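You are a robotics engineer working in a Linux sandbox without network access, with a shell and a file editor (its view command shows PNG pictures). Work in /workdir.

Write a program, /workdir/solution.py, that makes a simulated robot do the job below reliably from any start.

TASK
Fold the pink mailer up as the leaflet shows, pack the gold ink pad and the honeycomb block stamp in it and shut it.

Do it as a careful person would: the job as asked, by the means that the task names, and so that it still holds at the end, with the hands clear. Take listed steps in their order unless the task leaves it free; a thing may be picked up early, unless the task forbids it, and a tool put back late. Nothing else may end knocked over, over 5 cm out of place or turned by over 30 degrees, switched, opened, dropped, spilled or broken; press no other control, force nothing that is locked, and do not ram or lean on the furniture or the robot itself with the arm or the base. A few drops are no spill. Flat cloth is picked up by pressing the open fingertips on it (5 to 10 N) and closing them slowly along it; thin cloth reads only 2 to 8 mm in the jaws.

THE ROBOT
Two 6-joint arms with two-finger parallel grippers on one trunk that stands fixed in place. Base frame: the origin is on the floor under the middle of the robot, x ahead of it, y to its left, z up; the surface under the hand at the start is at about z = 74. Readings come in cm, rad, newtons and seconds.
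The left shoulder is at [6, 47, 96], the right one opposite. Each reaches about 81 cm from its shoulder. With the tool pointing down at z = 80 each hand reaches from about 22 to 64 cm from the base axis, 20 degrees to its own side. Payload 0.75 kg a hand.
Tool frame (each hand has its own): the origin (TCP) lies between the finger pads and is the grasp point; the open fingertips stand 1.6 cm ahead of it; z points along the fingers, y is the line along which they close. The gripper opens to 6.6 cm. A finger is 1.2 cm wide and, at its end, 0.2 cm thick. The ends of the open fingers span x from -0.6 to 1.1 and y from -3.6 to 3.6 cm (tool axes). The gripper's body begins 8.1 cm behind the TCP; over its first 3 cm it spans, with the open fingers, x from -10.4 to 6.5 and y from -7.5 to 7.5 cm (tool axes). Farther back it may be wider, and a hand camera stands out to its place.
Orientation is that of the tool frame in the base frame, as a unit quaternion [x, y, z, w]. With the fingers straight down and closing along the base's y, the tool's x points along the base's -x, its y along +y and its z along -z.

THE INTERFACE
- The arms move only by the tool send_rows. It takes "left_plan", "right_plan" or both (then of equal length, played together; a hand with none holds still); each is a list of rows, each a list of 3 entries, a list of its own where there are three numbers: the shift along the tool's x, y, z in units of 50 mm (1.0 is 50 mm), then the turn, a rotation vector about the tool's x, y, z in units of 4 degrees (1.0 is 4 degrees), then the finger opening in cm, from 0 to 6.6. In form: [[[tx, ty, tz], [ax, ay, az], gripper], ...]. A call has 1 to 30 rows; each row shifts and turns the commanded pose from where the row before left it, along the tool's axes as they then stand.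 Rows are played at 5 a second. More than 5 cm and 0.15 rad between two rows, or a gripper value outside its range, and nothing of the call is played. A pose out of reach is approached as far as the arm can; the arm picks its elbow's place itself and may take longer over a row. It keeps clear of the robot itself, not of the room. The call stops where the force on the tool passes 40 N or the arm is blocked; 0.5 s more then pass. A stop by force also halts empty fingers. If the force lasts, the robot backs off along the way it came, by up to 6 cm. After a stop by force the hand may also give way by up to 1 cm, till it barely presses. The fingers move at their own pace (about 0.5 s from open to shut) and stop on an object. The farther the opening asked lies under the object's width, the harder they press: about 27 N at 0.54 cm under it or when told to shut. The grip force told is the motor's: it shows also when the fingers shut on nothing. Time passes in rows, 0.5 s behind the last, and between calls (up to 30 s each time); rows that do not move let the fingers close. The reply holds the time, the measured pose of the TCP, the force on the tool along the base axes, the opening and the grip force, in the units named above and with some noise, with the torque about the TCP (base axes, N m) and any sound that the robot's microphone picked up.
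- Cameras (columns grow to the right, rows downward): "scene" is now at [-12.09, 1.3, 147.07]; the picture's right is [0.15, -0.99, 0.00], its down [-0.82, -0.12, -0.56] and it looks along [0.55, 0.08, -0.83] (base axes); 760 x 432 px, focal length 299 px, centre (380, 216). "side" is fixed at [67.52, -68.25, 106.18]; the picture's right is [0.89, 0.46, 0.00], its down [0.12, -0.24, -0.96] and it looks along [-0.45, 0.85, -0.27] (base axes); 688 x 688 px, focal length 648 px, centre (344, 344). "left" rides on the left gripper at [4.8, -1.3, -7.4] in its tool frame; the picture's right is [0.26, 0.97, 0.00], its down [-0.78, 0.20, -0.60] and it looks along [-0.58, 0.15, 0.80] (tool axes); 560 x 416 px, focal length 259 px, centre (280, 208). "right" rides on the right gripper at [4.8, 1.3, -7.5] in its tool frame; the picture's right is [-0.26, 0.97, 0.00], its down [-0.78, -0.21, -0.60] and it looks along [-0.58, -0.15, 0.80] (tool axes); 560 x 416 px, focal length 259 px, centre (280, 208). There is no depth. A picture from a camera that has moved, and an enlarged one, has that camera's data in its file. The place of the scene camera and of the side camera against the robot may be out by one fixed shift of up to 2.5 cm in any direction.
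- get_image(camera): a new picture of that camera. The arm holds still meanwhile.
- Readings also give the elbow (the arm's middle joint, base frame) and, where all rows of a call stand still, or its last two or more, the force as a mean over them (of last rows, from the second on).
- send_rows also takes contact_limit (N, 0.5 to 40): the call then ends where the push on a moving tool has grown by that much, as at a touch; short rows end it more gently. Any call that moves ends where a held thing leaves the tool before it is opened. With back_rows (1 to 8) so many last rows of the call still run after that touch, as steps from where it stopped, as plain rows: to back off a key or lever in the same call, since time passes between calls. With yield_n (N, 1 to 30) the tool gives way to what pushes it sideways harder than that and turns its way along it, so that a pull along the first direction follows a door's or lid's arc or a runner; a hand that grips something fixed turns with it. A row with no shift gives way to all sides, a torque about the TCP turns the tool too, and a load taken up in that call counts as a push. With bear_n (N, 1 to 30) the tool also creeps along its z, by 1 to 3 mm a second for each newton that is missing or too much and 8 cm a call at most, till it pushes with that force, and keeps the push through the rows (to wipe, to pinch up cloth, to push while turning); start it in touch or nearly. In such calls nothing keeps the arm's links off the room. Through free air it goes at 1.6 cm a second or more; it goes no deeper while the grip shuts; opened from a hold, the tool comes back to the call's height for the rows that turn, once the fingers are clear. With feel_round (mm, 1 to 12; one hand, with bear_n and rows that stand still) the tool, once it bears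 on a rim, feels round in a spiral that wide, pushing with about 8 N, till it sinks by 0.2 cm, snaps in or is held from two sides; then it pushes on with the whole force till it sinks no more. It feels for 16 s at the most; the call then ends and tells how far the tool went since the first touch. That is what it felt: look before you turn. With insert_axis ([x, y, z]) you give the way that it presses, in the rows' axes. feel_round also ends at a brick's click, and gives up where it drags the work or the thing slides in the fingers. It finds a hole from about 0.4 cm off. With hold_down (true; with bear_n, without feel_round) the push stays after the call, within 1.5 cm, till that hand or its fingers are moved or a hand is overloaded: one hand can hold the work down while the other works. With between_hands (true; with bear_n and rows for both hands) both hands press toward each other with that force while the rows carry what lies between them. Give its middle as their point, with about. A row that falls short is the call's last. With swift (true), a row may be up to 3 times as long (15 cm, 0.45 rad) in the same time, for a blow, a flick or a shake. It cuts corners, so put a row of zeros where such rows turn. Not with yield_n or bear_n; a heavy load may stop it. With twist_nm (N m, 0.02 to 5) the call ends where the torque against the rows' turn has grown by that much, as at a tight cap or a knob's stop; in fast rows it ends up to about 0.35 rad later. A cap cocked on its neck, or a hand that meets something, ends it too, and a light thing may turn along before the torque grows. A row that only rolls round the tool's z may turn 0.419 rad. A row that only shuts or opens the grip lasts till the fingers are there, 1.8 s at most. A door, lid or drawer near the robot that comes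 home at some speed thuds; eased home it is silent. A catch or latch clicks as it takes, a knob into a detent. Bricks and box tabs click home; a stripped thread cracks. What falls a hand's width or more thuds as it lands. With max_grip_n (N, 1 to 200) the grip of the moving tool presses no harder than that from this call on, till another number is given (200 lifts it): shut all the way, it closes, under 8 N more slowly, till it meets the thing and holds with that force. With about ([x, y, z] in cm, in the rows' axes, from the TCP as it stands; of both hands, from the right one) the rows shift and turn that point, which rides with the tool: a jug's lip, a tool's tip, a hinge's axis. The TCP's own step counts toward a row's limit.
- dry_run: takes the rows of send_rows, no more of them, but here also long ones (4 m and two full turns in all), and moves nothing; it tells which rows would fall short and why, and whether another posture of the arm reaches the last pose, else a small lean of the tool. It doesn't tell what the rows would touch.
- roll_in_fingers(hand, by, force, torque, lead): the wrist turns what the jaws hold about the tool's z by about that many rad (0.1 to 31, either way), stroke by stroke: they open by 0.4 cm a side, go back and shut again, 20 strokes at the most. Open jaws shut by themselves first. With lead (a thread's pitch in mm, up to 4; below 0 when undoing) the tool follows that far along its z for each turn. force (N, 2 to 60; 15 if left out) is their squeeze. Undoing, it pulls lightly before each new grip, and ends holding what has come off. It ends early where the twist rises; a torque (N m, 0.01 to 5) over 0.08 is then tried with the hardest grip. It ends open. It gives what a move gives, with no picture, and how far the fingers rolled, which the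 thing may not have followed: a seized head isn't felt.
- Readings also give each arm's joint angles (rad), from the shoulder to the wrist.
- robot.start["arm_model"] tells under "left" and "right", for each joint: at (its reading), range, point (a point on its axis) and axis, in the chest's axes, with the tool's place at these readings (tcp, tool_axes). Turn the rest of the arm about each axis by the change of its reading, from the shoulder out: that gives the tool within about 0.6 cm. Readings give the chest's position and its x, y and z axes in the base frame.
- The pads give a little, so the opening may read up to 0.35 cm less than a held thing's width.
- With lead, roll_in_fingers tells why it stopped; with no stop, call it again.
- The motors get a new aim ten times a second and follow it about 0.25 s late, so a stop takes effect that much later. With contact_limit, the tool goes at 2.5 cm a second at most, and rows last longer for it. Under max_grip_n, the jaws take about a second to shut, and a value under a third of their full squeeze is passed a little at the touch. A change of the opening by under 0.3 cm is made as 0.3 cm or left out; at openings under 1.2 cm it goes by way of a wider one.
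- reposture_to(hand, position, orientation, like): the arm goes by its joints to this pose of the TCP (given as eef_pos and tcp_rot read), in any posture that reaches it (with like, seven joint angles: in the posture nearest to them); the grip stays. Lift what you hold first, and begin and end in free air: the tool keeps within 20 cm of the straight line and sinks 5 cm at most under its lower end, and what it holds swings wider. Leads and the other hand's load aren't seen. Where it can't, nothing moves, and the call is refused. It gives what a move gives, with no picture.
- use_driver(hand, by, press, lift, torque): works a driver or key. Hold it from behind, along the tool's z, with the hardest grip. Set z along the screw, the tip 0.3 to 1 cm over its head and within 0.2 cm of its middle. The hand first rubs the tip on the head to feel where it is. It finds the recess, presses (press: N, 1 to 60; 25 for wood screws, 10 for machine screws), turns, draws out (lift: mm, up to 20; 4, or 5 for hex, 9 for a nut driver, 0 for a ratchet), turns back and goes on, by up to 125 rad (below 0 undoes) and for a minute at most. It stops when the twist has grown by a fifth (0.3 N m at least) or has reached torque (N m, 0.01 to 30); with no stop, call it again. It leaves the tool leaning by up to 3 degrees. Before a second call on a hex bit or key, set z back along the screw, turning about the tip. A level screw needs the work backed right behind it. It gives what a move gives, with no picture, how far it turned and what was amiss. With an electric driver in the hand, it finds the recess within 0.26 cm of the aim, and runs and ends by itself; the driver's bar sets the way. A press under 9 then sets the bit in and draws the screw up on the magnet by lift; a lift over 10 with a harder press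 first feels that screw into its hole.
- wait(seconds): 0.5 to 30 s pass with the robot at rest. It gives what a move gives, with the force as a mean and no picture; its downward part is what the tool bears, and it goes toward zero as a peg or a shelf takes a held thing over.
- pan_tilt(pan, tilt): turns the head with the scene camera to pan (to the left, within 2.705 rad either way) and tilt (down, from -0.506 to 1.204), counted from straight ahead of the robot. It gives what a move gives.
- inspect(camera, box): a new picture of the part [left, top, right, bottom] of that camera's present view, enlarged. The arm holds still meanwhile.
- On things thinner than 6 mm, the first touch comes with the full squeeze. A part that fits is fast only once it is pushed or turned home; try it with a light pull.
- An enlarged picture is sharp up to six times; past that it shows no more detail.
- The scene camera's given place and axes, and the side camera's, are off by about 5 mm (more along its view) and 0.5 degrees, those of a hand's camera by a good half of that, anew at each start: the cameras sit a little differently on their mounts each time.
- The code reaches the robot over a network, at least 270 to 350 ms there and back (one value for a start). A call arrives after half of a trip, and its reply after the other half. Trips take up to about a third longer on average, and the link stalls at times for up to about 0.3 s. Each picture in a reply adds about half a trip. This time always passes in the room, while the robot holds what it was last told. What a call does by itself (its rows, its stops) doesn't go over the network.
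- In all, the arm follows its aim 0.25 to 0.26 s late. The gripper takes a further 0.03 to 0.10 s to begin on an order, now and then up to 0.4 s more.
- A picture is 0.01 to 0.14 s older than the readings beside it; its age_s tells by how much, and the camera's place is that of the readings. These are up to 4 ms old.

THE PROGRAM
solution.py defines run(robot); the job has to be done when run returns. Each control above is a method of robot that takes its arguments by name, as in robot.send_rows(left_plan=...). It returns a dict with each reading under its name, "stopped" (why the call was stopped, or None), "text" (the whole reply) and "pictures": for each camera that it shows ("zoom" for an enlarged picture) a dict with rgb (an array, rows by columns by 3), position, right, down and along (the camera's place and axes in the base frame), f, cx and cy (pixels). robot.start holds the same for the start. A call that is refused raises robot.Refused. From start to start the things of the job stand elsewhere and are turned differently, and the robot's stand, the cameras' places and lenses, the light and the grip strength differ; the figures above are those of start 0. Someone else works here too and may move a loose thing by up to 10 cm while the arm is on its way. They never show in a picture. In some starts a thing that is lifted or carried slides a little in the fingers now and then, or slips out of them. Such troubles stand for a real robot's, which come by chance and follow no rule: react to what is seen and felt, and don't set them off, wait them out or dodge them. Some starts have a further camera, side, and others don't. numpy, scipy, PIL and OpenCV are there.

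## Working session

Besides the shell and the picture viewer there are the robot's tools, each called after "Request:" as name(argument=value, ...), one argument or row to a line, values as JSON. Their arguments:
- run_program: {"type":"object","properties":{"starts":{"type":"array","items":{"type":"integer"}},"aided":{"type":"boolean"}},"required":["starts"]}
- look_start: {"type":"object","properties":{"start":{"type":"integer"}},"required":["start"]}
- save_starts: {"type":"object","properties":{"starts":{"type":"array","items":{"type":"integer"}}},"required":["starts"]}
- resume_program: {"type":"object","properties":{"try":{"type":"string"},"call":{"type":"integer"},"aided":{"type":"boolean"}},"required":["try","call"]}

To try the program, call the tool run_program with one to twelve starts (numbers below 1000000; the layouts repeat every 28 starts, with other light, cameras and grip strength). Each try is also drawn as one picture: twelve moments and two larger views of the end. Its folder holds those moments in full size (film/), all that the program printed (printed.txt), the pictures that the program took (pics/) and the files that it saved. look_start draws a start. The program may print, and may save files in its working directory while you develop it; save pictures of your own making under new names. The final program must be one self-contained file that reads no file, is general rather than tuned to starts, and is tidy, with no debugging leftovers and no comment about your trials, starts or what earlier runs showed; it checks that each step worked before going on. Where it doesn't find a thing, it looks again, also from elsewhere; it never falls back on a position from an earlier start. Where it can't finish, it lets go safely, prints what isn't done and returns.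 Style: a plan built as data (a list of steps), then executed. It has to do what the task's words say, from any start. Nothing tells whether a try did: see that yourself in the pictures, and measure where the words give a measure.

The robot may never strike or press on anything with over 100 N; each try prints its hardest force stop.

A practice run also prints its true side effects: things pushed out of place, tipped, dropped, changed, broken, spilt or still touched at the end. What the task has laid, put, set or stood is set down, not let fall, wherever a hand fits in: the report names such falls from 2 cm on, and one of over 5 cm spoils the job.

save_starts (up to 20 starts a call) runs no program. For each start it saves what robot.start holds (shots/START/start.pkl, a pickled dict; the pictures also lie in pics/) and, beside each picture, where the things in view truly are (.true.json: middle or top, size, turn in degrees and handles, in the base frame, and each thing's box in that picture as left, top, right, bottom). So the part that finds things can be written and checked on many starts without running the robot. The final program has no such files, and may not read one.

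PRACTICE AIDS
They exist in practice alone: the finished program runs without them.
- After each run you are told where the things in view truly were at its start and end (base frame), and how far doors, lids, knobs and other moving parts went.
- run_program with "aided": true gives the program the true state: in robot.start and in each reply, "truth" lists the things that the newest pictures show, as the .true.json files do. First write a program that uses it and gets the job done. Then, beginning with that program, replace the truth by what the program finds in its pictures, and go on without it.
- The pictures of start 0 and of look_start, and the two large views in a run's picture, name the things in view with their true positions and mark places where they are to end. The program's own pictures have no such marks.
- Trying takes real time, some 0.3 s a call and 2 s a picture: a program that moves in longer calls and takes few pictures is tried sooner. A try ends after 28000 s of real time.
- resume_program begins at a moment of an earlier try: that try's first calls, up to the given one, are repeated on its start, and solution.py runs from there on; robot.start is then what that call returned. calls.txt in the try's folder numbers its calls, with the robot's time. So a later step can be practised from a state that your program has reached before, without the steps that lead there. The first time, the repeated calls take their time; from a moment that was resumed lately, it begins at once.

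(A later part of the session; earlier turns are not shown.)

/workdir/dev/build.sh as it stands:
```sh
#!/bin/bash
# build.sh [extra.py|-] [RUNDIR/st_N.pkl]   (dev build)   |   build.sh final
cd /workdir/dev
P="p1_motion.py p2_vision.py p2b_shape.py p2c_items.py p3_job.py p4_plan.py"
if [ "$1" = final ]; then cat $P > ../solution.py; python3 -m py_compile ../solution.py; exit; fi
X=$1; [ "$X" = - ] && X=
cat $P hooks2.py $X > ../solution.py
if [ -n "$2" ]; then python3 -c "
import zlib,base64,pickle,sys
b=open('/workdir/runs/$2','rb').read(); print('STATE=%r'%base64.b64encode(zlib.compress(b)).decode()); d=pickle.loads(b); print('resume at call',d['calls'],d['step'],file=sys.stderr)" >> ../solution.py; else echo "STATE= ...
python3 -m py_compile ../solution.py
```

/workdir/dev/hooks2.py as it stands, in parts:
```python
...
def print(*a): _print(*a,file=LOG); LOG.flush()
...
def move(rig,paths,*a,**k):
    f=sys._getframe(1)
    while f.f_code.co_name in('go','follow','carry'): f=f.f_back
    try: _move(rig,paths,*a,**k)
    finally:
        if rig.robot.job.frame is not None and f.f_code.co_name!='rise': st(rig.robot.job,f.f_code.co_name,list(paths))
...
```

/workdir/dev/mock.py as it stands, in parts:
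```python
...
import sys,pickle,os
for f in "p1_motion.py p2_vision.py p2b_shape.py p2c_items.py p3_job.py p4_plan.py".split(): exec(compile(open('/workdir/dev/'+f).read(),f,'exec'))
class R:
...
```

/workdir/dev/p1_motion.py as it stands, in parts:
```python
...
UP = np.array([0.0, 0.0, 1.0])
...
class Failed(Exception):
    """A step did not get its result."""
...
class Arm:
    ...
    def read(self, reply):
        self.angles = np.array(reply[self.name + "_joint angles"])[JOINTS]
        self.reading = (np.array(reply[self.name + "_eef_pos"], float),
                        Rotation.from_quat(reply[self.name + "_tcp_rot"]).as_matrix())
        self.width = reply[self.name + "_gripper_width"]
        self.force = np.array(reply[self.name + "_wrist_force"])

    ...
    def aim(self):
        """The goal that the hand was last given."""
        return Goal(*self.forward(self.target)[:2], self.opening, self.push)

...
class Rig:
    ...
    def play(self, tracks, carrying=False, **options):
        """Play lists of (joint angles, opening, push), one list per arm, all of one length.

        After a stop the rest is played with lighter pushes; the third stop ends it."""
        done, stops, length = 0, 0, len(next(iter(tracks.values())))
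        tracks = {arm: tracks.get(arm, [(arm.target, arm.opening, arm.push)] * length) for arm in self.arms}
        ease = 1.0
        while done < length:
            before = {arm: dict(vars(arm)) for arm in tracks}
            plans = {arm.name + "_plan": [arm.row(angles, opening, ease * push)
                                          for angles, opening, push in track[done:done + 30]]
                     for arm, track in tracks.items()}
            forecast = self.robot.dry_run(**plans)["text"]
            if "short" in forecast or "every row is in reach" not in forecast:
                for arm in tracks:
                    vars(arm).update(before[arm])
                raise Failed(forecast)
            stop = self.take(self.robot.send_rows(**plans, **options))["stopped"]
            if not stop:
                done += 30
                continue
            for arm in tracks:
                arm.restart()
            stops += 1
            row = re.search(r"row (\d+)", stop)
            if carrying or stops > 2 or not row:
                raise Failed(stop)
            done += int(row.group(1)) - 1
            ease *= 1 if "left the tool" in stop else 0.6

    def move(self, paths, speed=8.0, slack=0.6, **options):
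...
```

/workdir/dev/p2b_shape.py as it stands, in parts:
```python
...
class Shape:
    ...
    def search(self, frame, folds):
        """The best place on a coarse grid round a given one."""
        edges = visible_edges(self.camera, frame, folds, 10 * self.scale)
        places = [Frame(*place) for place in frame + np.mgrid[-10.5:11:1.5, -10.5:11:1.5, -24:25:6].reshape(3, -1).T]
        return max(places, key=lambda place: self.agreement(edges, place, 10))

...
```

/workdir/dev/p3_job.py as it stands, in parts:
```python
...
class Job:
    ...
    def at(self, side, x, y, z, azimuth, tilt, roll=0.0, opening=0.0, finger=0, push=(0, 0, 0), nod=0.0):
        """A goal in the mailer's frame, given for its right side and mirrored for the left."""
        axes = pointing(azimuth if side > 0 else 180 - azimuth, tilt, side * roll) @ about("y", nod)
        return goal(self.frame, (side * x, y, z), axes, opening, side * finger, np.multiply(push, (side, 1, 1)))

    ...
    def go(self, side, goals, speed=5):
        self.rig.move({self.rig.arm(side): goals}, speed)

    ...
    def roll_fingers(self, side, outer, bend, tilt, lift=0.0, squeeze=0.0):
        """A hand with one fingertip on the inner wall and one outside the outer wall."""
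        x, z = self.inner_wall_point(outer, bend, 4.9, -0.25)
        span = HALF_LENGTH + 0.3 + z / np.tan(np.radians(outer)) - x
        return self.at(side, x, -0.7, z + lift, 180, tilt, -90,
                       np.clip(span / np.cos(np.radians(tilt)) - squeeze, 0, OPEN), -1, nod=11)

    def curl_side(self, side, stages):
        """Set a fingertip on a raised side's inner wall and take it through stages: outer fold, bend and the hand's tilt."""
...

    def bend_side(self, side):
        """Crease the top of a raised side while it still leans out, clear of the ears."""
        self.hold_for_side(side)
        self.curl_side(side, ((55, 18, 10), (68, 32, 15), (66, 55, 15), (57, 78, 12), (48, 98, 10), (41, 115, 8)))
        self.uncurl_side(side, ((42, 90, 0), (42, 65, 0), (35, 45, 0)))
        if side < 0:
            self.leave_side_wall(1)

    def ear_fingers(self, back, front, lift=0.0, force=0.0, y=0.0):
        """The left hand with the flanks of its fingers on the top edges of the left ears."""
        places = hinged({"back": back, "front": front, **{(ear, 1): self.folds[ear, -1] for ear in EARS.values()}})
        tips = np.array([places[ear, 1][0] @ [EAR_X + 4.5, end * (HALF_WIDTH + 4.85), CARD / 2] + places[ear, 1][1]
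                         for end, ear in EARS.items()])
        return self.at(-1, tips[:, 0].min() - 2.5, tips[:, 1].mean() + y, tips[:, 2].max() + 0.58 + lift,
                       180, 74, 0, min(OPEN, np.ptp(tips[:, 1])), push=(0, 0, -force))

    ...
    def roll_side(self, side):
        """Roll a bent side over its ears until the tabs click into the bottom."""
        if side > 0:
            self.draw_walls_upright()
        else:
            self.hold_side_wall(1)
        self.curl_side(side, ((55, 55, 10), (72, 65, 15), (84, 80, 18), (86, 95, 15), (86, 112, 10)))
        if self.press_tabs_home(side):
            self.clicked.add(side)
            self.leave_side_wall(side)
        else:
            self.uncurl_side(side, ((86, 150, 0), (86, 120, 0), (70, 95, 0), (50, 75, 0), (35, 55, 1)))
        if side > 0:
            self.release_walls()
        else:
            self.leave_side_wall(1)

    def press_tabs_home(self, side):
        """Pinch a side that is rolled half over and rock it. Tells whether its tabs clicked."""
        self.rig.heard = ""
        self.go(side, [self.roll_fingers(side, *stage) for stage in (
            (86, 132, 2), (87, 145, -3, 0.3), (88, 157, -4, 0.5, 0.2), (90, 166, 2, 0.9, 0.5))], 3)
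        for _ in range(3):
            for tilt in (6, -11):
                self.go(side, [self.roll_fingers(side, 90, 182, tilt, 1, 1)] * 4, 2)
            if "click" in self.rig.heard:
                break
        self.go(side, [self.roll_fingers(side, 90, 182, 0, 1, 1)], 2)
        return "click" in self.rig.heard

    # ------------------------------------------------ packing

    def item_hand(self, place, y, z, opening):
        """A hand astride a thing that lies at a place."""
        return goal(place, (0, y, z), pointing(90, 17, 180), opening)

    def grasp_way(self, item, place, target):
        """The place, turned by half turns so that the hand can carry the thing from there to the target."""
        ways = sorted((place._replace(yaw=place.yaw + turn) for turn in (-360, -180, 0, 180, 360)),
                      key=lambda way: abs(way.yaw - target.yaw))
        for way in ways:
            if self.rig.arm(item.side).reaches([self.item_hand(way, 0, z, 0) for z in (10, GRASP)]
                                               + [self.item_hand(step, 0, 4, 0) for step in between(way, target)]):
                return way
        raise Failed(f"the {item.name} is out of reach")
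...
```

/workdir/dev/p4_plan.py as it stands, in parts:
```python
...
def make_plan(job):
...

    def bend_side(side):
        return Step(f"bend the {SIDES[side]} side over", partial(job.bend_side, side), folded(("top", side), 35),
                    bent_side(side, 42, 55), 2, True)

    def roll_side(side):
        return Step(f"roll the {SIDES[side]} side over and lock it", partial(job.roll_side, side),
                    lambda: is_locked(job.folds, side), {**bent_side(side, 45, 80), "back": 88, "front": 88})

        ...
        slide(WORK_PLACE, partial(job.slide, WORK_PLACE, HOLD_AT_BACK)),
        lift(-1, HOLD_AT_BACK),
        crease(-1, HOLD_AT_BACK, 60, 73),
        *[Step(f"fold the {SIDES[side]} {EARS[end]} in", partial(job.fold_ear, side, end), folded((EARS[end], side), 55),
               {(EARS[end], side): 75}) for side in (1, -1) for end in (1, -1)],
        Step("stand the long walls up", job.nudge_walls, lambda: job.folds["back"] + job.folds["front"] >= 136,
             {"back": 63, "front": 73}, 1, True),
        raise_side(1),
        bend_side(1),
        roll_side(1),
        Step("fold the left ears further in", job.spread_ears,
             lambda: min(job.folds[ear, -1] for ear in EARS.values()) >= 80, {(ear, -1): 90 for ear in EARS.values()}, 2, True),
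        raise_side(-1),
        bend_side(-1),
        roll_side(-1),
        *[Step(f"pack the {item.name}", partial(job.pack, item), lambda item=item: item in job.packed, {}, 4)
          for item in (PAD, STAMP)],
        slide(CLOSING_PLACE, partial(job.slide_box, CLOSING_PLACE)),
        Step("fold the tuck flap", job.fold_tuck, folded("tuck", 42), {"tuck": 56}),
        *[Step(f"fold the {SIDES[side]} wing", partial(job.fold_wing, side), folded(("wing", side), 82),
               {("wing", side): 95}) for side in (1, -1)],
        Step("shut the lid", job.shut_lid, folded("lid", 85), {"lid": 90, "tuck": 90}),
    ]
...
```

Request:
resume_program(
  try="065_start3",
  call=559,
  aided=true,
)

```text
start 3: the program ran to its end; ended at 905 s after 40 calls; force stops 0; side effects: parcel right side is still touched; parcel right inner is still touched; parcel left front ear is still touched; parcel left back ear is still touched; picture: runs/066_start3/film.png
truly, at the start (base frame, cm): pink mailer middle [29.5, 0.7, 74.1], turned -120.0 degrees; gold ink pad middle [39.5, 32.0, 74.9], turned 152.0 degrees; pink mailer inside top [29.8, 0.5, 74.3], turned -120.0 degrees; honeycomb block stamp middle [36.8, -35.5, 74.9], turned -96.0 degrees; pink mailer right lid wing middle [39.8, -17.2, 74.1], turned to 0.0 degrees (shut 90.0, open 0.0); pink mailer right back ear middle [31.4, -13.8, 74.1], turned to 0.0 degrees (shut 90.0, open 0.0); pink mailer lid middle [44.9, -8.1, 74.1], turned to -0.0 degrees (shut 90.0, open 0.0); pink mailer left front ear middle [27.6, 15.2, 74.1], turned to -0.0 degrees (shut 90.0, open 0.0); pink mailer left outer wall middle [35.6, 11.5, 74.1], turned to -0.0 degrees (shut 90.0, open 0.0); pink mailer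 left wall top middle [37.3, 14.4, 74.1], turned to 0.0 degrees (shut 90.0, open 0.0); pink mailer back wall middle [37.3, -3.7, 74.1], turned to -0.0 degrees (shut 90.0, open 0.0); pink mailer left inner wall middle [39.0, 17.3, 74.1], turned to 0.0 degrees (shut 90.0, open 0.0); pink mailer tuck flap middle [52.2, -12.3, 74.1], turned to -0.0 degrees (shut 90.0, open 0.0); pink mailer right outer wall middle [23.3, -10.1, 74.1], turned to -0.0 degrees (shut 90.0, open 0.0); pink mailer right wall top middle [21.7, -13.0, 74.1], turned to 0.0 degrees (shut 90.0, open 0.0); pink mailer right inner wall middle [20.0, -15.9, 74.1], turned to 0.0 degrees (shut 90.0, open 0.0)
truly, at the end (base frame, cm): pink mailer middle [39.2, 2.7, 74.1], turned -91.0 degrees; gold ink pad middle [35.9, 36.7, 74.9], turned 105.0 degrees; pink mailer inside top [39.6, 2.7, 74.3], turned -91.0 degrees; honeycomb block stamp middle [36.8, -35.5, 74.9], turned -96.0 degrees; pink mailer right inner wall middle [39.1, -5.4, 77.4], turned to 88.7 degrees (shut 90.0, open 0.0); pink mailer right outer wall middle [39.0, -6.7, 77.2], turned to 89.0 degrees (shut 90.0, open 0.0); pink mailer right wall top middle [39.0, -6.4, 80.3], turned to 79.8 degrees (shut 90.0, open 0.0); pink mailer right front ear middle [35.6, -6.2, 77.2], turned to 89.4 degrees (shut 90.0, open 0.0); pink mailer right back ear middle [42.2, -6.4, 77.0], turned to 89.5 degrees (shut 90.0, open 0.0); pink mailer left back ear middle [42.7, 12.4, 77.0], turned to 73.0 degrees (shut 90.0, open 0.0); pink mailer left front ear middle [35.9, 12.4, 77.2], turned to 77.2 degrees (shut 90.0, open 0.0); pink mailer left outer wall middle [39.5, 15.1, 74.2], turned to 0.4 degrees (shut 90.0, open 0.0); pink mailer left lid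 wing middle [45.1, 13.1, 86.1], turned to 0.0 degrees (shut 90.0, open 0.0); pink mailer left wall top middle [39.5, 18.5, 74.2], turned to -0.0 degrees (shut 90.0, open 0.0); pink mailer front wall middle [33.2, 2.8, 77.2], turned to 86.9 degrees (shut 90.0, open 0.0); pink mailer back wall middle [45.0, 2.6, 77.2], turned to 91.3 degrees (shut 90.0, open 0.0)
truly, parts that move: pink mailer right lid wing turns from 90 (shut) to 0 (open) degrees: 0 at the start, -4.1 to 0 on the way, -4.1 at the end; pink mailer right back ear turns from 90 (shut) to 0 (open) degrees: 0 at the start, 0 to 90 on the way, 89.5 at the end; pink mailer lid turns from 90 (shut) to 0 (open) degrees: -0 at the start, -0.6 to -0 on the way, -0.6 at the end; pink mailer left front ear turns from 90 (shut) to 0 (open) degrees: -0 at the start, -0 to 80.5 on the way, 77.2 at the end; pink mailer left outer wall turns from 90 (shut) to 0 (open) degrees: -0 at the start, -0 to 0.4 on the way, 0.4 at the end; pink mailer left wall top turns from 90 (shut) to 0 (open) degrees: 0 at the start, 0 to 0 on the way, -0 at the end; pink mailer back wall turns from 90 (shut) to 0 (open) degrees: -0 at the start, -0 to 91.3 on the way, 91.3 at the end; pink mailer left inner wall turns from 90 (shut) to 0 (open) degrees: 0 at the start, 0 to 0 on the way, -0 at the end
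ALL DONE | repeated: []
```

```bash
cd /workdir/dev; ./s.sh 066_start3 570; ls ../runs/066_start3; grep -n -i click ../runs/066_start3/calls.txt | head
```

```text
570 draw_walls_upright | Rbe=84 Lfe=80 B=89 F=84 Lbe=76 Rfe=76 | 39.1 2.8 74.1 -91 t0 l[-7.2 0.4 5.8] e[0.3 0.3 0.5] F[-5 -6 17] w0.74
LOOK 571 q0.41 [39.1 3 -91.1] err [0 0 0] B=88 F=87
575 curl_side | Rout=33 Rtop=16 Rin=5 | 39.1 2.8 74.1 -91 t0 r[21.6 -0.6 5.4] e[0.2 0.1 0.3] F[5 -3 2] w3.31
577 curl_side | Rwing=-4 Rbe=90 Rout=90 Rtop=88 Rin=14 Rfe=90 | 39.1 2.8 74.1 -91 t0 r[7.7 -0.2 4.9] e[0.2 0.5 0.4] F[7 -4 4] w6.60
![579] stopped in row 5 (right hand): the held thing left the tool; the commanded pose is now the measured one
![581] stopped in row 1 (right hand): the held thing left the tool; the commanded pose is now the measured one
583 experiment | Lfe=78 Rtop=94 Rin=68 F=87 Lbe=74 | 39.2 2.7 74.1 -91 t0 r[8.5 0.1 3.2] e[0.4 0.8 0.8] F[15 -6 10] w1.87
585 experiment | Rtop=81 Rin=87 | 39.2 2.7 74.1 -91 t0 r[8.7 0 3.2] e[0.2 0.7 0.3] F[-6 7 1] w1.49
587 experiment | | 39.2 2.7 74.2 -91 t0 r[8.8 0 3.3] e[-0.1 0.2 0.3] F[6 -4 2] w1.54
589 experiment | | 39.2 2.7 74.1 -91 t0 r[8.7 0 3.3] e[-0.2 0.2 0.5] F[4 -2 11] w1.54
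591 experiment | | 39.2 2.7 74.1 -91 t0 r[8.7 0.1 3.3] e[-0.2 0.3 0.8] F[5 -4 19] w1.54
593 experiment | | 39.2 2.7 74.1 -91 t0 r[8.7 0.1 2.9] e[-0.2 0.3 0.7] F[0 1 21] w1.61
595 experiment | | 39.2 2.7 74.1 -91 t0 r[8.6 0.1 2.6] e[-0.3 0.3 0.7] F[2 -2 22] w1.68
597 experiment | B=91 Rin=88 | 39.2 2.7 74.1 -91 t0 r[8.6 0.1 2.1] e[-0.4 0.3 0.4] F[-2 0 24] w1.78
599 experiment | | 39.2 2.7 74.1 -91 t0 r[8.6 0.1 1.8] e[-0.3 0.3 0.5] F[-1 0 24] w1.80
heard click False

calls.txt
dev.txt
film
film.png
ob_0571.pkl
pics
printed.txt
solution.py
st_585.pkl
```

```bash
cd /workdir/dev; sed -n 1,75p p2_vision.py; ls ../runs/058_start3/pics | head -30
```

```text
# ---------------------------------------------------------------- the mailer's shape
# Its frame: origin under the middle of the bottom panel, x toward the right side wall, y toward the lid.

CARD = 0.3
HALF_LENGTH, HALF_WIDTH, HEIGHT = 9.32, 5.9, 6.1      # between creases
EAR_X, EAR_END = 9.0, 14.4
TOP_X, INNER_X, SIDE_END = 15.43, 16.11, 21.97
WING_X, WING_END = 8.2, 13.35
LID_Y, TUCK_Y, TUCK_END = 12.0, 23.46, 28.75


def mirrored(half):
    """A polygon from its right half."""
    return np.array(list(half) + [(-x, y) for x, y in half[::-1] if x], float)


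FRONT_EDGE = [(0, -10.87), (0.54, -11.01), (0.94, -11.41), (1.08, -11.95), (EAR_X, -11.95)]
EAR_EDGE = [(EAR_X, 6.1), (14.1, 6.15), (EAR_END, 6.45), (EAR_END, 10.25), (12.0, 11.55), (EAR_X, 11.8)]
WING_EDGE = [(WING_X, 12.25), (9.35, 12.6), (10.75, 13.5), (12.15, 15.25), (WING_END, 17.3), (WING_END, 21.1),
             (WING_X, 22.9)]
TUCK_EDGE = [(7.75, TUCK_Y), (7.75, 27.0), (7.3, 28.2), (6.1, TUCK_END)]
SIDE_EDGE = [(15.42, 6.02), (15.42, 5.67), (16.1, 5.67), (SIDE_END, 5.38)]
OUTLINE = mirrored(FRONT_EDGE + [(x, -y) for x, y in EAR_EDGE[:0:-1]] + [(x, -y) for x, y in SIDE_EDGE]
                   + SIDE_EDGE[::-1] + EAR_EDGE[1:] + WING_EDGE + [(WING_X, TUCK_Y)] + TUCK_EDGE)
SLOTS = [np.array([(-0.22, -1.22), (-0.22, 1.22), (0.22, 1.22), (0.22, -1.22)]) + (x, y)
         for x in (-8.68, 8.68) for y in (-3.12, 3.12)]


def flap_table():
    """For each flap: its parent, a point of its crease, the crease's direction, and its outline when flat."""
    def band(half, near, far):
        return [(-half, near), (half, near), (half, far), (-half, far)]

    table = {"back": (None, (0, HALF_WIDTH), (1, 0), band(EAR_X, HALF_WIDTH, LID_Y)),
             "front": (None, (0, -HALF_WIDTH), (-1, 0), mirrored(FRONT_EDGE + [(EAR_X, -HALF_WIDTH)])),
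             "lid": ("back", (0, LID_Y), (1, 0), band(WING_X, LID_Y, TUCK_Y)),
             "tuck": ("lid", (0, TUCK_Y), (1, 0), mirrored(TUCK_EDGE))}
    for side in (-1, 1):
        for name, parent, x, outline in [
                ("back ear", "back", EAR_X, EAR_EDGE),
                ("front ear", "front", EAR_X, [(x, -y) for x, y in EAR_EDGE]),
                ("wing", "lid", WING_X, WING_EDGE),
                ("outer", None, HALF_LENGTH, [point[::-1] for point in band(6.02, HALF_LENGTH, TOP_X)]),
                ("top", ("outer", side), TOP_X, [point[::-1] for point in band(5.67, TOP_X, INNER_X)]),
                ("inner", ("top", side), INNER_X, [(INNER_X, -5.67), (SIDE_END, -5.38), (SIDE_END, 5.38),
                                                   (INNER_X, 5.67)])]:
            table[name, side] = (parent, (side * x, 0), (0, -side), np.array(outline) * (side, 1))
    return table


FLAPS = flap_table()
BOTTOM = np.array([(-1, -1), (1, -1), (1, 1), (-1, 1)]) * (HALF_LENGTH, HALF_WIDTH)


def hinged(folds):
    """For each flap the turn and shift that take it from flat to its place, with creases folded by these degrees."""
    places = {None: (np.eye(3), np.zeros(3))}
    for name, (parent, point, direction, _) in FLAPS.items():
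        axes, shift = places[parent]
        point = np.r_[point, CARD / 2]
        rotation = turn(np.r_[direction, 0] * np.radians(folds.get(name, 0)))
        places[name] = (axes @ rotation, axes @ (point - rotation @ point) + shift)
    return places


def panels(folds):
    """The corners of every panel (None: the bottom) in the mailer's frame."""
    return {name: lifted(FLAPS[name][3] if name else BOTTOM, CARD / 2) @ axes.T + shift
            for name, (axes, shift) in hinged(folds).items()}


def rim_points(polygons, spacing):
    """Points along anticlockwise polygons, and the outward direction at each."""
000_left.json
000_left.png
000_right.json
000_right.png
000_scene.json
000_scene.png
000_side.json
000_side.png
007_scene.json
007_scene.png
008_zoom.json
008_zoom.png
009_zoom.json
009_zoom.png
014_left.json
014_left.png
019_left.json
019_left.png
024_left.json
024_left.png
029_left.json
029_left.png
034_left.json
034_left.png
039_left.json
039_left.png
044_left.json
044_left.png
051_left.json
051_left.png
```

```bash
cd /workdir/dev; ls ../runs/058_start3/pics | grep right.png | head -10 | tr '\n' ' '; f=$(ls ../runs/058_start3/pics/*right.png | sed -n '3,9p'); python3 - $f <<'E'
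import sys,cv2,numpy as np
im=[cv2.imread(f) for f in sys.argv[1:]]
im=[cv2.resize(im[i],None,fx=1.4,fy=1.4) for i in (0,2,4,5)]
cv2.imwrite('m1.png',np.vstack([np.hstack(im[:2]),np.hstack(im[2:])]))
E
```

```text
000_right.png 062_right.png 067_right.png 074_right.png 082_right.png 087_right.png 092_right.png 097_right.png 104_right.png 
```

View /workdir/dev/m1.png

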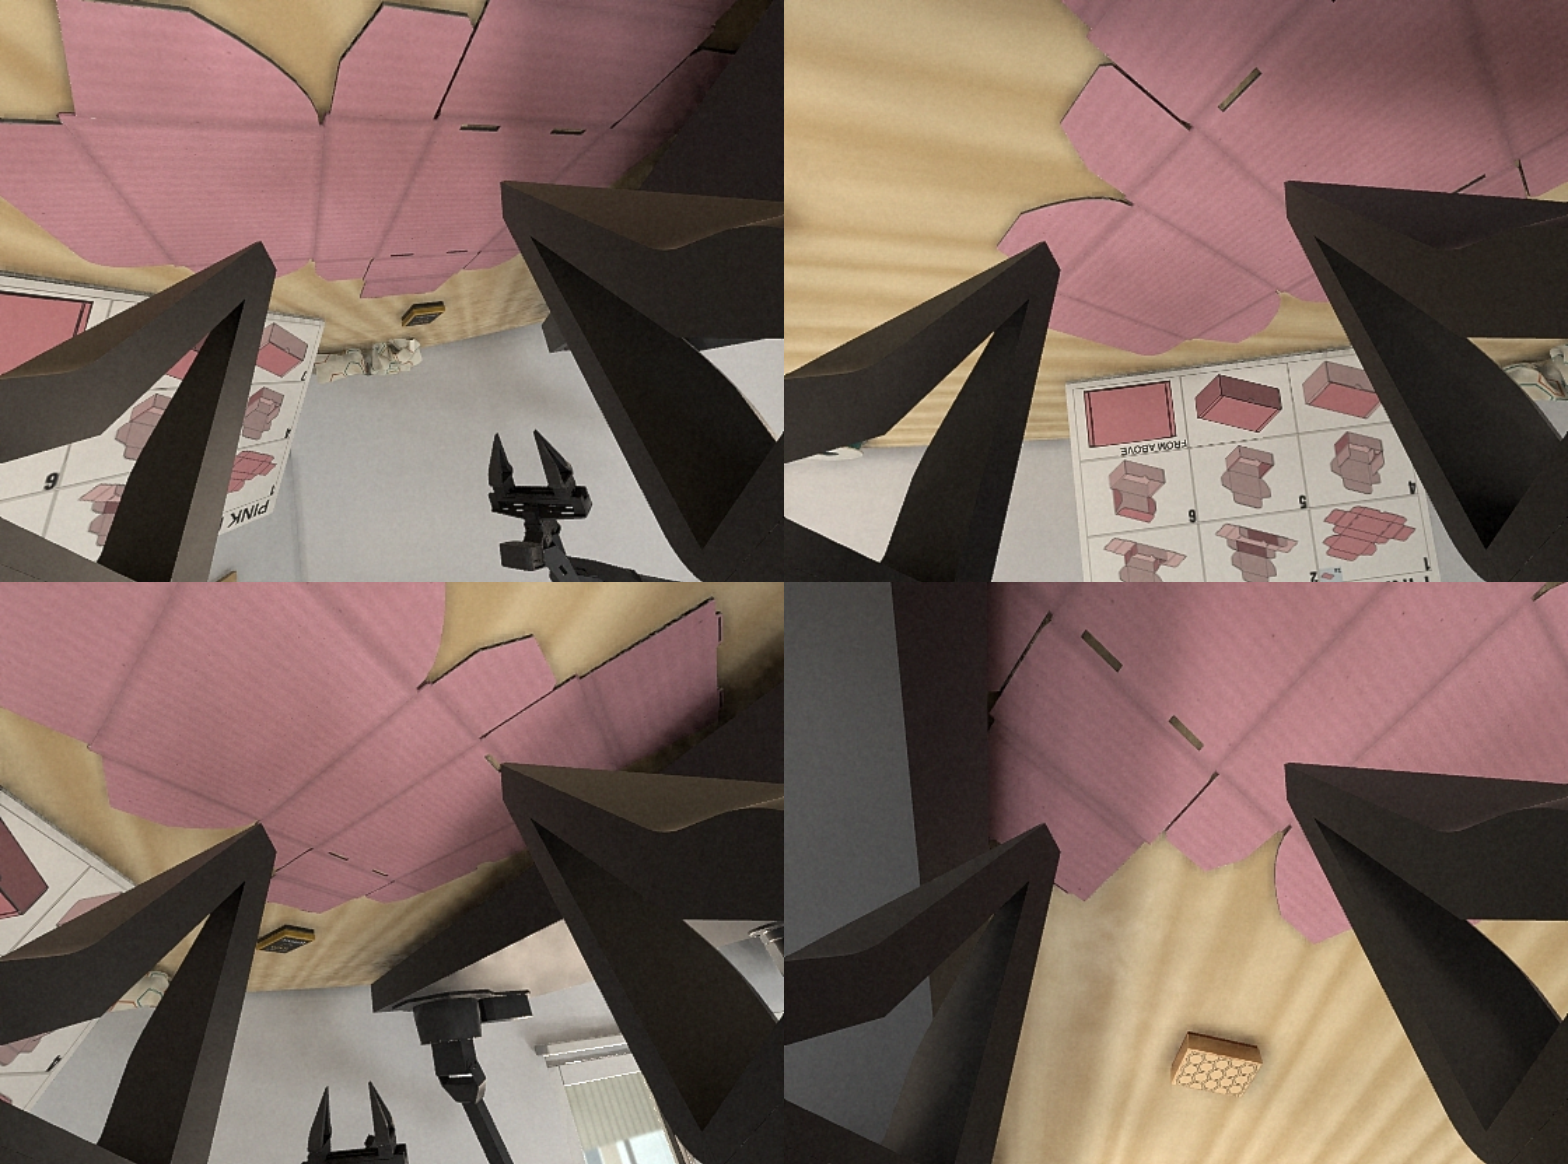

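```bash
cd /workdir/dev; cat > x14.py <<'E'
def experiment(j):
    side=1
    arm=j.rig.right
    def hand(z,push,tilt=0): return j.at(side,8.8,-0.6,z,180,tilt,-90,0,0,(0,0,-push),nod=11)
    for t in (5,7,9,11,13):
        j.go(side,[hand(3.1,0,t)]*2,2)
        if arm.width<1.06: break
    for t in (6,2,-2,-6,-10):
        j.go(side,[hand(3.0,8,t)]*2,2)
        if 'click' in j.rig.heard: break
    print('heard click' , 'click' in j.rig.heard)
    if 'click' not in j.rig.heard:
      j.rig.move({arm:[hand(3.0,0,-3)]*5},2,max_grip_n=12)
      for z,p in ((2.8,10),(2.5,16),(2.2,20),(1.9,22),(1.6,22),(1.3,22)):
        j.go(side,[hand(z,p,-3)]*2,2)
        if 'click' in j.rig.heard: break
    print('heard click' , 'click' in j.rig.heard)
E
./build.sh x14.py 066_start3/st_585.pkl
```

```text
resume at call 585 x
```

Request:
resume_program(
  try="066_start3",
  call=585,
  aided=true,
)

```text
start 3: the program crashed; ended at 893 s after 0 calls; force stops 0; side effects: parcel right side is still touched; parcel right inner is still touched; parcel left front ear is still touched; parcel left back ear is still touched; picture: runs/067_start3/film.png
truly, at the start (base frame, cm): pink mailer middle [29.5, 0.7, 74.1], turned -120.0 degrees; gold ink pad middle [39.5, 32.0, 74.9], turned 152.0 degrees; pink mailer inside top [29.8, 0.5, 74.3], turned -120.0 degrees; honeycomb block stamp middle [36.8, -35.5, 74.9], turned -96.0 degrees; pink mailer right lid wing middle [39.8, -17.2, 74.1], turned to 0.0 degrees (shut 90.0, open 0.0); pink mailer right back ear middle [31.4, -13.8, 74.1], turned to 0.0 degrees (shut 90.0, open 0.0); pink mailer lid middle [44.9, -8.1, 74.1], turned to -0.0 degrees (shut 90.0, open 0.0); pink mailer left front ear middle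 [27.6, 15.2, 74.1], turned to -0.0 degrees (shut 90.0, open 0.0); pink mailer left outer wall middle [35.6, 11.5, 74.1], turned to -0.0 degrees (shut 90.0, open 0.0); pink mailer left wall top middle [37.3, 14.4, 74.1], turned to 0.0 degrees (shut 90.0, open 0.0); pink mailer back wall middle [37.3, -3.7, 74.1], turned to -0.0 degrees (shut 90.0, open 0.0); pink mailer left inner wall middle [39.0, 17.3, 74.1], turned to 0.0 degrees (shut 90.0, open 0.0); pink mailer tuck flap middle [52.2, -12.3, 74.1], turned to -0.0 degrees (shut 90.0, open 0.0); pink mailer right outer wall middle [23.3, -10.1, 74.1], turned to -0.0 degrees (shut 90.0, open 0.0); pink mailer right wall top middle [21.7, -13.0, 74.1], turned to 0.0 degrees (shut 90.0, open 0.0); pink mailer right inner wall middle [20.0, -15.9, 74.1], turned to 0.0 degrees (shut 90.0, open 0.0)
truly, at the end (base frame, cm): pink mailer middle [39.2, 2.7, 74.1], turned -91.0 degrees; gold ink pad middle [35.9, 36.7, 74.9], turned 105.0 degrees; pink mailer inside top [39.6, 2.7, 74.3], turned -91.0 degrees; honeycomb block stamp middle [36.8, -35.5, 74.9], turned -96.0 degrees; pink mailer right wall top middle [39.0, -6.3, 80.3], turned to 81.2 degrees (shut 90.0, open 0.0); pink mailer right inner wall middle [39.1, -5.3, 77.4], turned to 86.6 degrees (shut 90.0, open 0.0); pink mailer right outer wall middle [39.0, -6.6, 77.2], turned to 89.0 degrees (shut 90.0, open 0.0); pink mailer right front ear middle [35.6, -6.2, 77.2], turned to 89.4 degrees (shut 90.0, open 0.0); pink mailer right back ear middle [42.2, -6.3, 77.0], turned to 89.5 degrees (shut 90.0, open 0.0); pink mailer left back ear middle [42.7, 12.4, 77.0], turned to 73.6 degrees (shut 90.0, open 0.0); pink mailer left front ear middle [35.9, 12.4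, 77.2], turned to 77.7 degrees (shut 90.0, open 0.0); pink mailer left outer wall middle [39.5, 15.1, 74.2], turned to 0.3 degrees (shut 90.0, open 0.0); pink mailer left lid wing middle [45.1, 13.1, 86.1], turned to 0.0 degrees (shut 90.0, open 0.0); pink mailer left wall top middle [39.5, 18.5, 74.2], turned to -0.0 degrees (shut 90.0, open 0.0); pink mailer right lid wing middle [44.9, -7.8, 86.1], turned to -4.1 degrees (shut 90.0, open 0.0); pink mailer front wall middle [33.1, 2.9, 77.2], turned to 86.9 degrees (shut 90.0, open 0.0)
truly, parts that move: pink mailer right lid wing turns from 90 (shut) to 0 (open) degrees: 0 at the start, -4.1 to 0 on the way, -4.1 at the end; pink mailer right back ear turns from 90 (shut) to 0 (open) degrees: 0 at the start, 0 to 90 on the way, 89.5 at the end; pink mailer lid turns from 90 (shut) to 0 (open) degrees: -0 at the start, -0.6 to -0 on the way, -0.6 at the end; pink mailer left front ear turns from 90 (shut) to 0 (open) degrees: -0 at the start, -0 to 80.5 on the way, 77.7 at the end; pink mailer left outer wall turns from 90 (shut) to 0 (open) degrees: -0 at the start, -0 to 0.3 on the way, 0.3 at the end; pink mailer left wall top turns from 90 (shut) to 0 (open) degrees: 0 at the start, 0 to 0 on the way, -0 at the end; pink mailer back wall turns from 90 (shut) to 0 (open) degrees: -0 at the start, -0 to 89.2 on the way, 89.2 at the end; pink mailer left inner wall turns from 90 (shut) to 0 (open) degrees: 0 at the start, 0 to 0 on the way, -0 at the end
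Traceback (most recent call last):
  File "solution.py", line 1664, in run
    plan=plan[names.index(FROM or d['step'].replace('crease the right side','raise the right side')) if d else 0:names.index(UNTIL)+1 if UNTIL else None]
              ~~~~~~~~~~~^^^^^^^^^^^^^^^^^^^^^^^^^^^^^^^^^^^^^^^^^^^^^^^^^^^^^^^^^^^^^^^^^^^^^^^^^^^
ValueError: 'x' is not in list
```

```bash
cd /workdir/dev; ./s.sh 067_start3 570
```

```text
(no output)
```

```bash
cd /workdir/dev; python3 - <<'E'
s=open('hooks2.py').read()
s=s.replace("""    plan=plan[names.index(FROM or d['step'].replace('crease the right side','raise the right side')) if d else 0""","""    if not experiment: plan=plan[names.index(FROM or d['step']) if d else 0""")
open('hooks2.py','w').write(s)
E
./build.sh x14.py 066_start3/st_585.pkl
```

```text
resume at call 585 x
```

Request:
resume_program(
  try="066_start3",
  call=585,
  aided=true,
)

```text
start 3: the program ran to its end; ended at 904 s after 14 calls; force stops 0; side effects: parcel right side is still touched; parcel right inner is still touched; parcel left front ear is still touched; parcel left back ear is still touched; picture: runs/068_start3/film.png
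truly, at the start (base frame, cm): pink mailer middle [29.5, 0.7, 74.1], turned -120.0 degrees; gold ink pad middle [39.5, 32.0, 74.9], turned 152.0 degrees; pink mailer inside top [29.8, 0.5, 74.3], turned -120.0 degrees; honeycomb block stamp middle [36.8, -35.5, 74.9], turned -96.0 degrees; pink mailer right lid wing middle [39.8, -17.2, 74.1], turned to 0.0 degrees (shut 90.0, open 0.0); pink mailer right back ear middle [31.4, -13.8, 74.1], turned to 0.0 degrees (shut 90.0, open 0.0); pink mailer lid middle [44.9, -8.1, 74.1], turned to -0.0 degrees (shut 90.0, open 0.0); pink mailer left front ear middle [27.6, 15.2, 74.1], turned to -0.0 degrees (shut 90.0, open 0.0); pink mailer left outer wall middle [35.6, 11.5, 74.1], turned to -0.0 degrees (shut 90.0, open 0.0); pink mailer left wall top middle [37.3, 14.4, 74.1], turned to 0.0 degrees (shut 90.0, open 0.0); pink mailer back wall middle [37.3, -3.7, 74.1], turned to -0.0 degrees (shut 90.0, open 0.0); pink mailer left inner wall middle [39.0, 17.3, 74.1], turned to 0.0 degrees (shut 90.0, open 0.0); pink mailer tuck flap middle [52.2, -12.3, 74.1], turned to -0.0 degrees (shut 90.0, open 0.0); pink mailer right outer wall middle [23.3, -10.1, 74.1], turned to -0.0 degrees (shut 90.0, open 0.0); pink mailer right wall top middle [21.7, -13.0, 74.1], turned to 0.0 degrees (shut 90.0, open 0.0); pink mailer right inner wall middle [20.0, -15.9, 74.1], turned to 0.0 degrees (shut 90.0, open 0.0)
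truly, at the end (base frame, cm): pink mailer middle [39.1, 2.7, 74.1], turned -92.0 degrees; gold ink pad middle [35.9, 36.7, 74.9], turned 105.0 degrees; pink mailer inside top [39.5, 2.7, 74.3], turned -92.0 degrees; honeycomb block stamp middle [36.8, -35.5, 74.9], turned -96.0 degrees; pink mailer right wall top middle [38.9, -6.2, 80.3], turned to 79.8 degrees (shut 90.0, open 0.0); pink mailer right inner wall middle [38.9, -6.0, 77.4], turned to 100.5 degrees (shut 90.0, open 0.0); pink mailer right outer wall middle [38.9, -6.6, 77.2], turned to 90.4 degrees (shut 90.0, open 0.0); pink mailer left back ear middle [42.7, 12.4, 77.0], turned to 72.4 degrees (shut 90.0, open 0.0); pink mailer left front ear middle [35.9, 12.4, 77.2], turned to 77.0 degrees (shut 90.0, open 0.0); pink mailer left outer wall middle [39.5, 15.1, 74.2], turned to 0.3 degrees (shut 90.0, open 0.0); pink mailer left lid wing middle [45.1, 13.0, 86.1], turned to 0.0 degrees (shut 90.0, open 0.0); pink mailer left wall top middle [39.6, 18.5, 74.2], turned to -0.0 degrees (shut 90.0, open 0.0); pink mailer right lid wing middle [44.7, -7.9, 86.1], turned to -4.1 degrees (shut 90.0, open 0.0); pink mailer front wall middle [33.1, 2.9, 77.2], turned to 86.9 degrees (shut 90.0, open 0.0); pink mailer back wall middle [45.0, 2.5, 77.2], turned to 91.3 degrees (shut 90.0, open 0.0); pink mailer left inner wall middle [39.7, 21.8, 74.2], turned to -0.0 degrees (shut 90.0, open 0.0)
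truly, parts that move: pink mailer right lid wing turns from 90 (shut) to 0 (open) degrees: 0 at the start, -4.1 to 0 on the way, -4.1 at the end; pink mailer right back ear turns from 90 (shut) to 0 (open) degrees: 0 at the start, 0 to 0 on the way, 0 at the end; pink mailer lid turns from 90 (shut) to 0 (open) degrees: -0 at the start, -0 to -0 on the way, -0 at the end; pink mailer left front ear turns from 90 (shut) to 0 (open) degrees: -0 at the start, -0 to 77.7 on the way, 77 at the end; pink mailer left outer wall turns from 90 (shut) to 0 (open) degrees: -0 at the start, -0 to 0.3 on the way, 0.3 at the end; pink mailer left wall top turns from 90 (shut) to 0 (open) degrees: 0 at the start, 0 to 0 on the way, -0 at the end; pink mailer back wall turns from 90 (shut) to 0 (open) degrees: -0 at the start, -0 to 91.4 on the way, 91.3 at the end; pink mailer left inner wall turns from 90 (shut) to 0 (open) degrees: 0 at the start, 0 to 0 on the way, -0 at the end
ALL DONE | repeated: []
```

```bash
cd /workdir/dev; ./s.sh 068_start3 570
```

```text
587 experiment | Rwing=-4 Lfe=78 B=91 Rout=89 Rtop=73 Rin=99 F=87 Lbe=74 | 39.2 2.7 74.1 -91 t0 r[8.8 0 3.3] e[0 0.6 0.2] F[-8 7 0] w1.20
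589 experiment | Rtop=70 Rin=107 | 39.2 2.7 74.1 -91 t0 r[8.9 0 3.3] e[0.1 0.6 0.2] F[-6 5 0] w1.06
591 experiment | Rtop=66 Rin=114 | 39.2 2.7 74.1 -91 t0 r[9 0 3.3] e[0.2 0.6 0.2] F[-10 9 1] w1.01
593 experiment | Rtop=70 Rin=110 | 39.1 2.7 74.1 -92 t0 r[9.1 -0.1 3.3] e[0.3 0.5 0.3] F[3 1 10] w0.91
595 experiment | Rtop=74 Rin=107 | 39.1 2.7 74.1 -92 t0 r[9 -0.1 3.2] e[0.2 0.5 0.2] F[5 -1 11] w0.84
597 experiment | Rtop=78 Rin=102 | 39.1 2.7 74.1 -92 t0 r[9 -0.1 3.3] e[0.2 0.5 0.3] F[7 -2 11] w0.84
![599] heard: click, click
599 experiment | Rtop=80 Rin=101 | 39.1 2.7 74.1 -92 t0 r[9.1 0 3.2] e[0.3 0.6 0.2] F[9 -2 12] w0.91
heard click True
heard click True
```

```bash
cd /workdir/dev; cp p3_job.py p3_job.bak3; python3 - <<'E'
s=open('p3_job.py').read()
a=s.index("    def bend_side(self, side):"); b=s.index("    def ear_fingers(")
s=s[:a]+s[b:]
a=s.index("    def press_tabs_home(self, side):"); b=s.index("    # ------------------------------------------------ packing")
s=s[:a]+'''    def press_tabs_home(self, side):
        """Pinch a side that is rolled half over. Tells whether its tabs clicked.

        Leaning the hand one way lifts the tabs over the bottom; leaning it back pushes them into their slots."""
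        def pinch(tilt, push=0, z=3.1):
            self.go(side, [self.at(side, 8.85, -0.6, z, 180, tilt, -90, push=(0, 0, -push), nod=11)] * 2, 2)

        arm, self.rig.heard = self.rig.arm(side), ""
        self.go(side, [self.roll_fingers(side, *stage) for stage in (
            (86, 132, 2), (87, 145, -3, 0.3), (88, 157, -4, 0.5, 0.2), (90, 166, 0, 1.2, 0.5))], 3)
        for z in (3.1, 2.5, 1.9):
            for lean in (3, 6, 9, 12, 15):
                pinch(lean, 0, z)
                if lean > 5 and arm.width < 1.06:
                    break
            if z < 3:
                self.rig.move({arm: [arm.aim()] * 3}, max_grip_n=10)
                pinch(lean, 20, z - 0.3)
                self.rig.move({arm: [arm.aim()._replace(push=-8 * UP)] * 3}, max_grip_n=200)
            for tilt in range(lean - 6, -13, -5):
                pinch(tilt, 8, z)
                if "click" in self.rig.heard:
                    pinch(0, 8, z)
                    return True
        return False

'''+s[b:]
s=s.replace("""        self.curl_side(side, ((55, 55, 10), (72, 65, 15), (84, 80, 18), (86, 95, 15), (86, 112, 10)))""","""        self.curl_side(side, ((55, 20, 10), (72, 40, 15), (84, 70, 18), (86, 95, 15), (86, 112, 10)))""")
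open('p3_job.py','w').write(s)
s=open('p4_plan.py').read()
a=s.index("    def bend_side(side):"); b=s.index("    def roll_side(side):")
s=s[:a]+s[b:]
s=s.replace("        bend_side(1),\n","").replace("        bend_side(-1),\n","")
open('p4_plan.py','w').write(s)
s=open('p1_motion.py').read()
s=s.replace("""        After a stop the rest is played with lighter pushes; the third stop ends it.\"\"\"""","""        After a stop by force the rest is played with lighter pushes; the third such stop ends it.\"\"\"""")
s=s.replace("""            stops += 1
            row = re.search(r"row (\\d+)", stop)
            if carrying or stops > 2 or not row:
                raise Failed(stop)
            done += int(row.group(1)) - 1
            ease *= 1 if "left the tool" in stop else 0.6
""","""            slipped, row = "left the tool" in stop, re.search(r"row (\\d+)", stop)
            stops += 0.25 if slipped else 1
            if carrying or stops > 2 or not row:
                raise Failed(stop)
            done += int(row.group(1)) - 1
            ease *= 1 if slipped else 0.6
""")
open('p1_motion.py','w').write(s)
E
grep -n "curl_side(side" p3_job.bak2 p3_job_054.py | head; grep -n "def roll" -A32 p3_job_054.py | sed -n 1,70p; cat > x13.py <<'E'
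FROM='roll the right side over and lock it'
_mp=make_plan
def make_plan(j): return [s._replace(tries=min(s.tries,2)) for s in _mp(j)]
E
./build.sh x13.py 058_start3/st_521.pkl; python3 mock.py 1 | tail -5
```

```text
236:    def roll_fingers(self, side, outer, inner, tilt, lift=0.0, squeeze=0.0):
237-        """A hand with one fingertip on the inner wall and one outside the outer wall (degrees folded)."""
238-        axes, shift = hinged({("outer", 1): outer, ("top", 1): inner / 2, ("inner", 1): inner / 2})["inner", 1]
239-        x, _, z = axes @ [INNER_X + 4.9, 0, -0.1] + shift
240-        span = HALF_LENGTH + 0.3 + z / np.tan(np.radians(outer)) - x
241-        return self.at(side, x, 0, z + lift, 180, tilt, -90,
242-                       np.clip(span / np.cos(np.radians(tilt)) - squeeze, 0, OPEN), -1, nod=8)
243-
244-    def raise_side(self, side):
245-        """Pry a side flap up, reach under it and carry it over, so that it stays half raised."""
246-        def tip(radius, angle, tilt):
247-            x, z = polar(radius, angle)
248-            return self.at(side, HALF_LENGTH + x, 0, z + 0.2, 180, tilt, 90, 5, -1)
249-
250-        self.pry(side, 0, SIDE_END, HALF_LENGTH)
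251-        self.go(side, [tip(14.2, 4, 40), tip(13, 1.5, 42), tip(10.4, 3, 42)], 5)
252-        self.go(side, [tip(np.interp(angle, (0, 40, 105), (10.4, 9.9, 9.5)), angle, np.interp(angle, (40, 105), (42, 25)))
253-                       for angle in np.linspace(10, 105, 10)], 6)
254-        self.go(side, [tip(10, 85, 25), tip(11, 65, 25), tip(13, 50, 25), tip(18, 48, 25)], 8)
255-
256-    def ear_fingers(self, back, front, lift=0.0, force=0.0):
257-        """The left hand with the flanks of its fingers on the top edges of the left ears."""
258-        places = hinged({"back": back, "front": front, ("back ear", 1): 75, ("front ear", 1): 75})
259-        tips = [places[name, 1][0] @ [EAR_X + 4.9, end * (HALF_WIDTH + 4.6), CARD / 2] + places[name, 1][1]
260-                for name, end in (("back ear", 1), ("front ear", -1))]
261-        x, y, z = np.mean(tips, 0)
262-        return self.at(-1, x - 2.2, y, z + 0.58 + lift, 180, 74, 0, min(OPEN, tips[0][1] - tips[1][1] - 0.3),
263-                       push=(0, 0, -force))
264-
265-    def draw_walls_upright(self, back, front):
266-        self.rise([self.rig.left], 14)
267-        above = self.ear_fingers(back, front, 6)
268-        self.rig.swing({self.rig.left: above._replace(position=above.position + self.frame.axes @ [-3, 0, 2])})
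2 (-2, 0, -5) []
3 (2, 2, -5) ['shut the lid: the right hand cannot reach [43.  0. 97.]']
4 (-2, -2, 5) []
5 (0, 2, 5) []
6 (0, -2, -5) []resume at call 521 roll the right side over and lock it
```

```bash
cd /workdir/dev; sed -i 's/((55, 20, 10), (72, 40, 15), (84, 70, 18), (86, 95, 15), (86, 112, 10))/((55, 55, 10), (72, 65, 15), (84, 80, 18), (86, 95, 15), (86, 112, 10))/' p3_job.py; ./build.sh x13.py 058_start3/st_521.pkl
```

```text
resume at call 521 roll the right side over and lock it
```

Request:
resume_program(
  try="058_start3",
  call=521,
  aided=true,
)

```text
start 3: the program ran to its end; ended at 927 s after 120 calls; force stops 0; side effects: none; picture: runs/069_start3/film.png
truly, at the start (base frame, cm): pink mailer middle [29.5, 0.7, 74.1], turned -120.0 degrees; gold ink pad middle [39.5, 32.0, 74.9], turned 152.0 degrees; pink mailer inside top [29.8, 0.5, 74.3], turned -120.0 degrees; honeycomb block stamp middle [36.8, -35.5, 74.9], turned -96.0 degrees; pink mailer right lid wing middle [39.8, -17.2, 74.1], turned to 0.0 degrees (shut 90.0, open 0.0); pink mailer right back ear middle [31.4, -13.8, 74.1], turned to 0.0 degrees (shut 90.0, open 0.0); pink mailer lid middle [44.9, -8.1, 74.1], turned to -0.0 degrees (shut 90.0, open 0.0); pink mailer left front ear middle [27.6, 15.2, 74.1], turned to -0.0 degrees (shut 90.0, open 0.0); pink mailer left outer wall middle [35.6, 11.5, 74.1], turned to -0.0 degrees (shut 90.0, open 0.0); pink mailer left wall top middle [37.3, 14.4, 74.1], turned to 0.0 degrees (shut 90.0, open 0.0); pink mailer back wall middle [37.3, -3.7, 74.1], turned to -0.0 degrees (shut 90.0, open 0.0); pink mailer left inner wall middle [39.0, 17.3, 74.1], turned to 0.0 degrees (shut 90.0, open 0.0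); pink mailer tuck flap middle [52.2, -12.3, 74.1], turned to -0.0 degrees (shut 90.0, open 0.0); pink mailer right outer wall middle [23.3, -10.1, 74.1], turned to -0.0 degrees (shut 90.0, open 0.0); pink mailer right wall top middle [21.7, -13.0, 74.1], turned to 0.0 degrees (shut 90.0, open 0.0); pink mailer right inner wall middle [20.0, -15.9, 74.1], turned to 0.0 degrees (shut 90.0, open 0.0)
truly, at the end (base frame, cm): pink mailer middle [40.1, 0.4, 74.1], turned -89.0 degrees; gold ink pad middle [35.9, 36.7, 74.9], turned 105.0 degrees; pink mailer inside top [40.5, 0.5, 74.3], turned -89.0 degrees; honeycomb block stamp middle [36.8, -35.5, 74.9], turned -96.0 degrees; pink mailer left inner wall middle [39.7, 19.6, 74.3], turned to -0.0 degrees (shut 90.0, open 0.0); pink mailer left wall top middle [39.8, 16.2, 74.2], turned to 0.3 degrees (shut 90.0, open 0.0); pink mailer left lid wing middle [45.9, 11.0, 86.1], turned to 0.0 degrees (shut 90.0, open 0.0); pink mailer left front ear middle [36.2, 10.7, 77.1], turned to 60.2 degrees (shut 90.0, open 0.0); pink mailer right lid wing middle [46.5, -9.9, 86.1], turned to -4.1 degrees (shut 90.0, open 0.0); pink mailer left outer wall middle [39.8, 12.8, 74.2], turned to 0.5 degrees (shut 90.0, open 0.0); pink mailer right wall top middle [40.3, -8.6, 80.3], turned to 80.2 degrees (shut 90.0, open 0.0); pink mailer right front ear middle [36.9, -8.6, 77.1], turned to 89.5 degrees (shut 90.0, open 0.0); pink mailer left back ear middle [43.6, 10.9, 77.1], turned to 57.4 degrees (shut 90.0, open 0.0); pink mailer right outer wall middle [40.3, -8.9, 77.2], turned to 89.6 degrees (shut 90.0, open 0.0); pink mailer right inner wall middle [40.3, -8.2, 77.4], turned to 99.0 degrees (shut 90.0, open 0.0); pink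 mailer right back ear middle [43.6, -8.5, 77.1], turned to 89.5 degrees (shut 90.0, open 0.0)
truly, parts that move: pink mailer right lid wing turns from 90 (shut) to 0 (open) degrees: 0 at the start, -4.1 to 0 on the way, -4.1 at the end; pink mailer right back ear turns from 90 (shut) to 0 (open) degrees: 0 at the start, 0 to 90 on the way, 89.5 at the end; pink mailer lid turns from 90 (shut) to 0 (open) degrees: -0 at the start, -0.7 to -0 on the way, -0 at the end; pink mailer left front ear turns from 90 (shut) to 0 (open) degrees: -0 at the start, -0 to 83.4 on the way, 60.2 at the end; pink mailer left outer wall turns from 90 (shut) to 0 (open) degrees: -0 at the start, -0 to 3.4 on the way, 0.5 at the end; pink mailer left wall top turns from 90 (shut) to 0 (open) degrees: 0 at the start, 0 to 0.3 on the way, 0.3 at the end; pink mailer back wall turns from 90 (shut) to 0 (open) degrees: -0 at the start, -0 to 91.4 on the way, 89.5 at the end; pink mailer left inner wall turns from 90 (shut) to 0 (open) degrees: 0 at the start, 0 to 0 on the way, -0 at the end
UNDONE: roll the right side over and lock it | repeated: [['roll the right side over and lock it', 2]]
```

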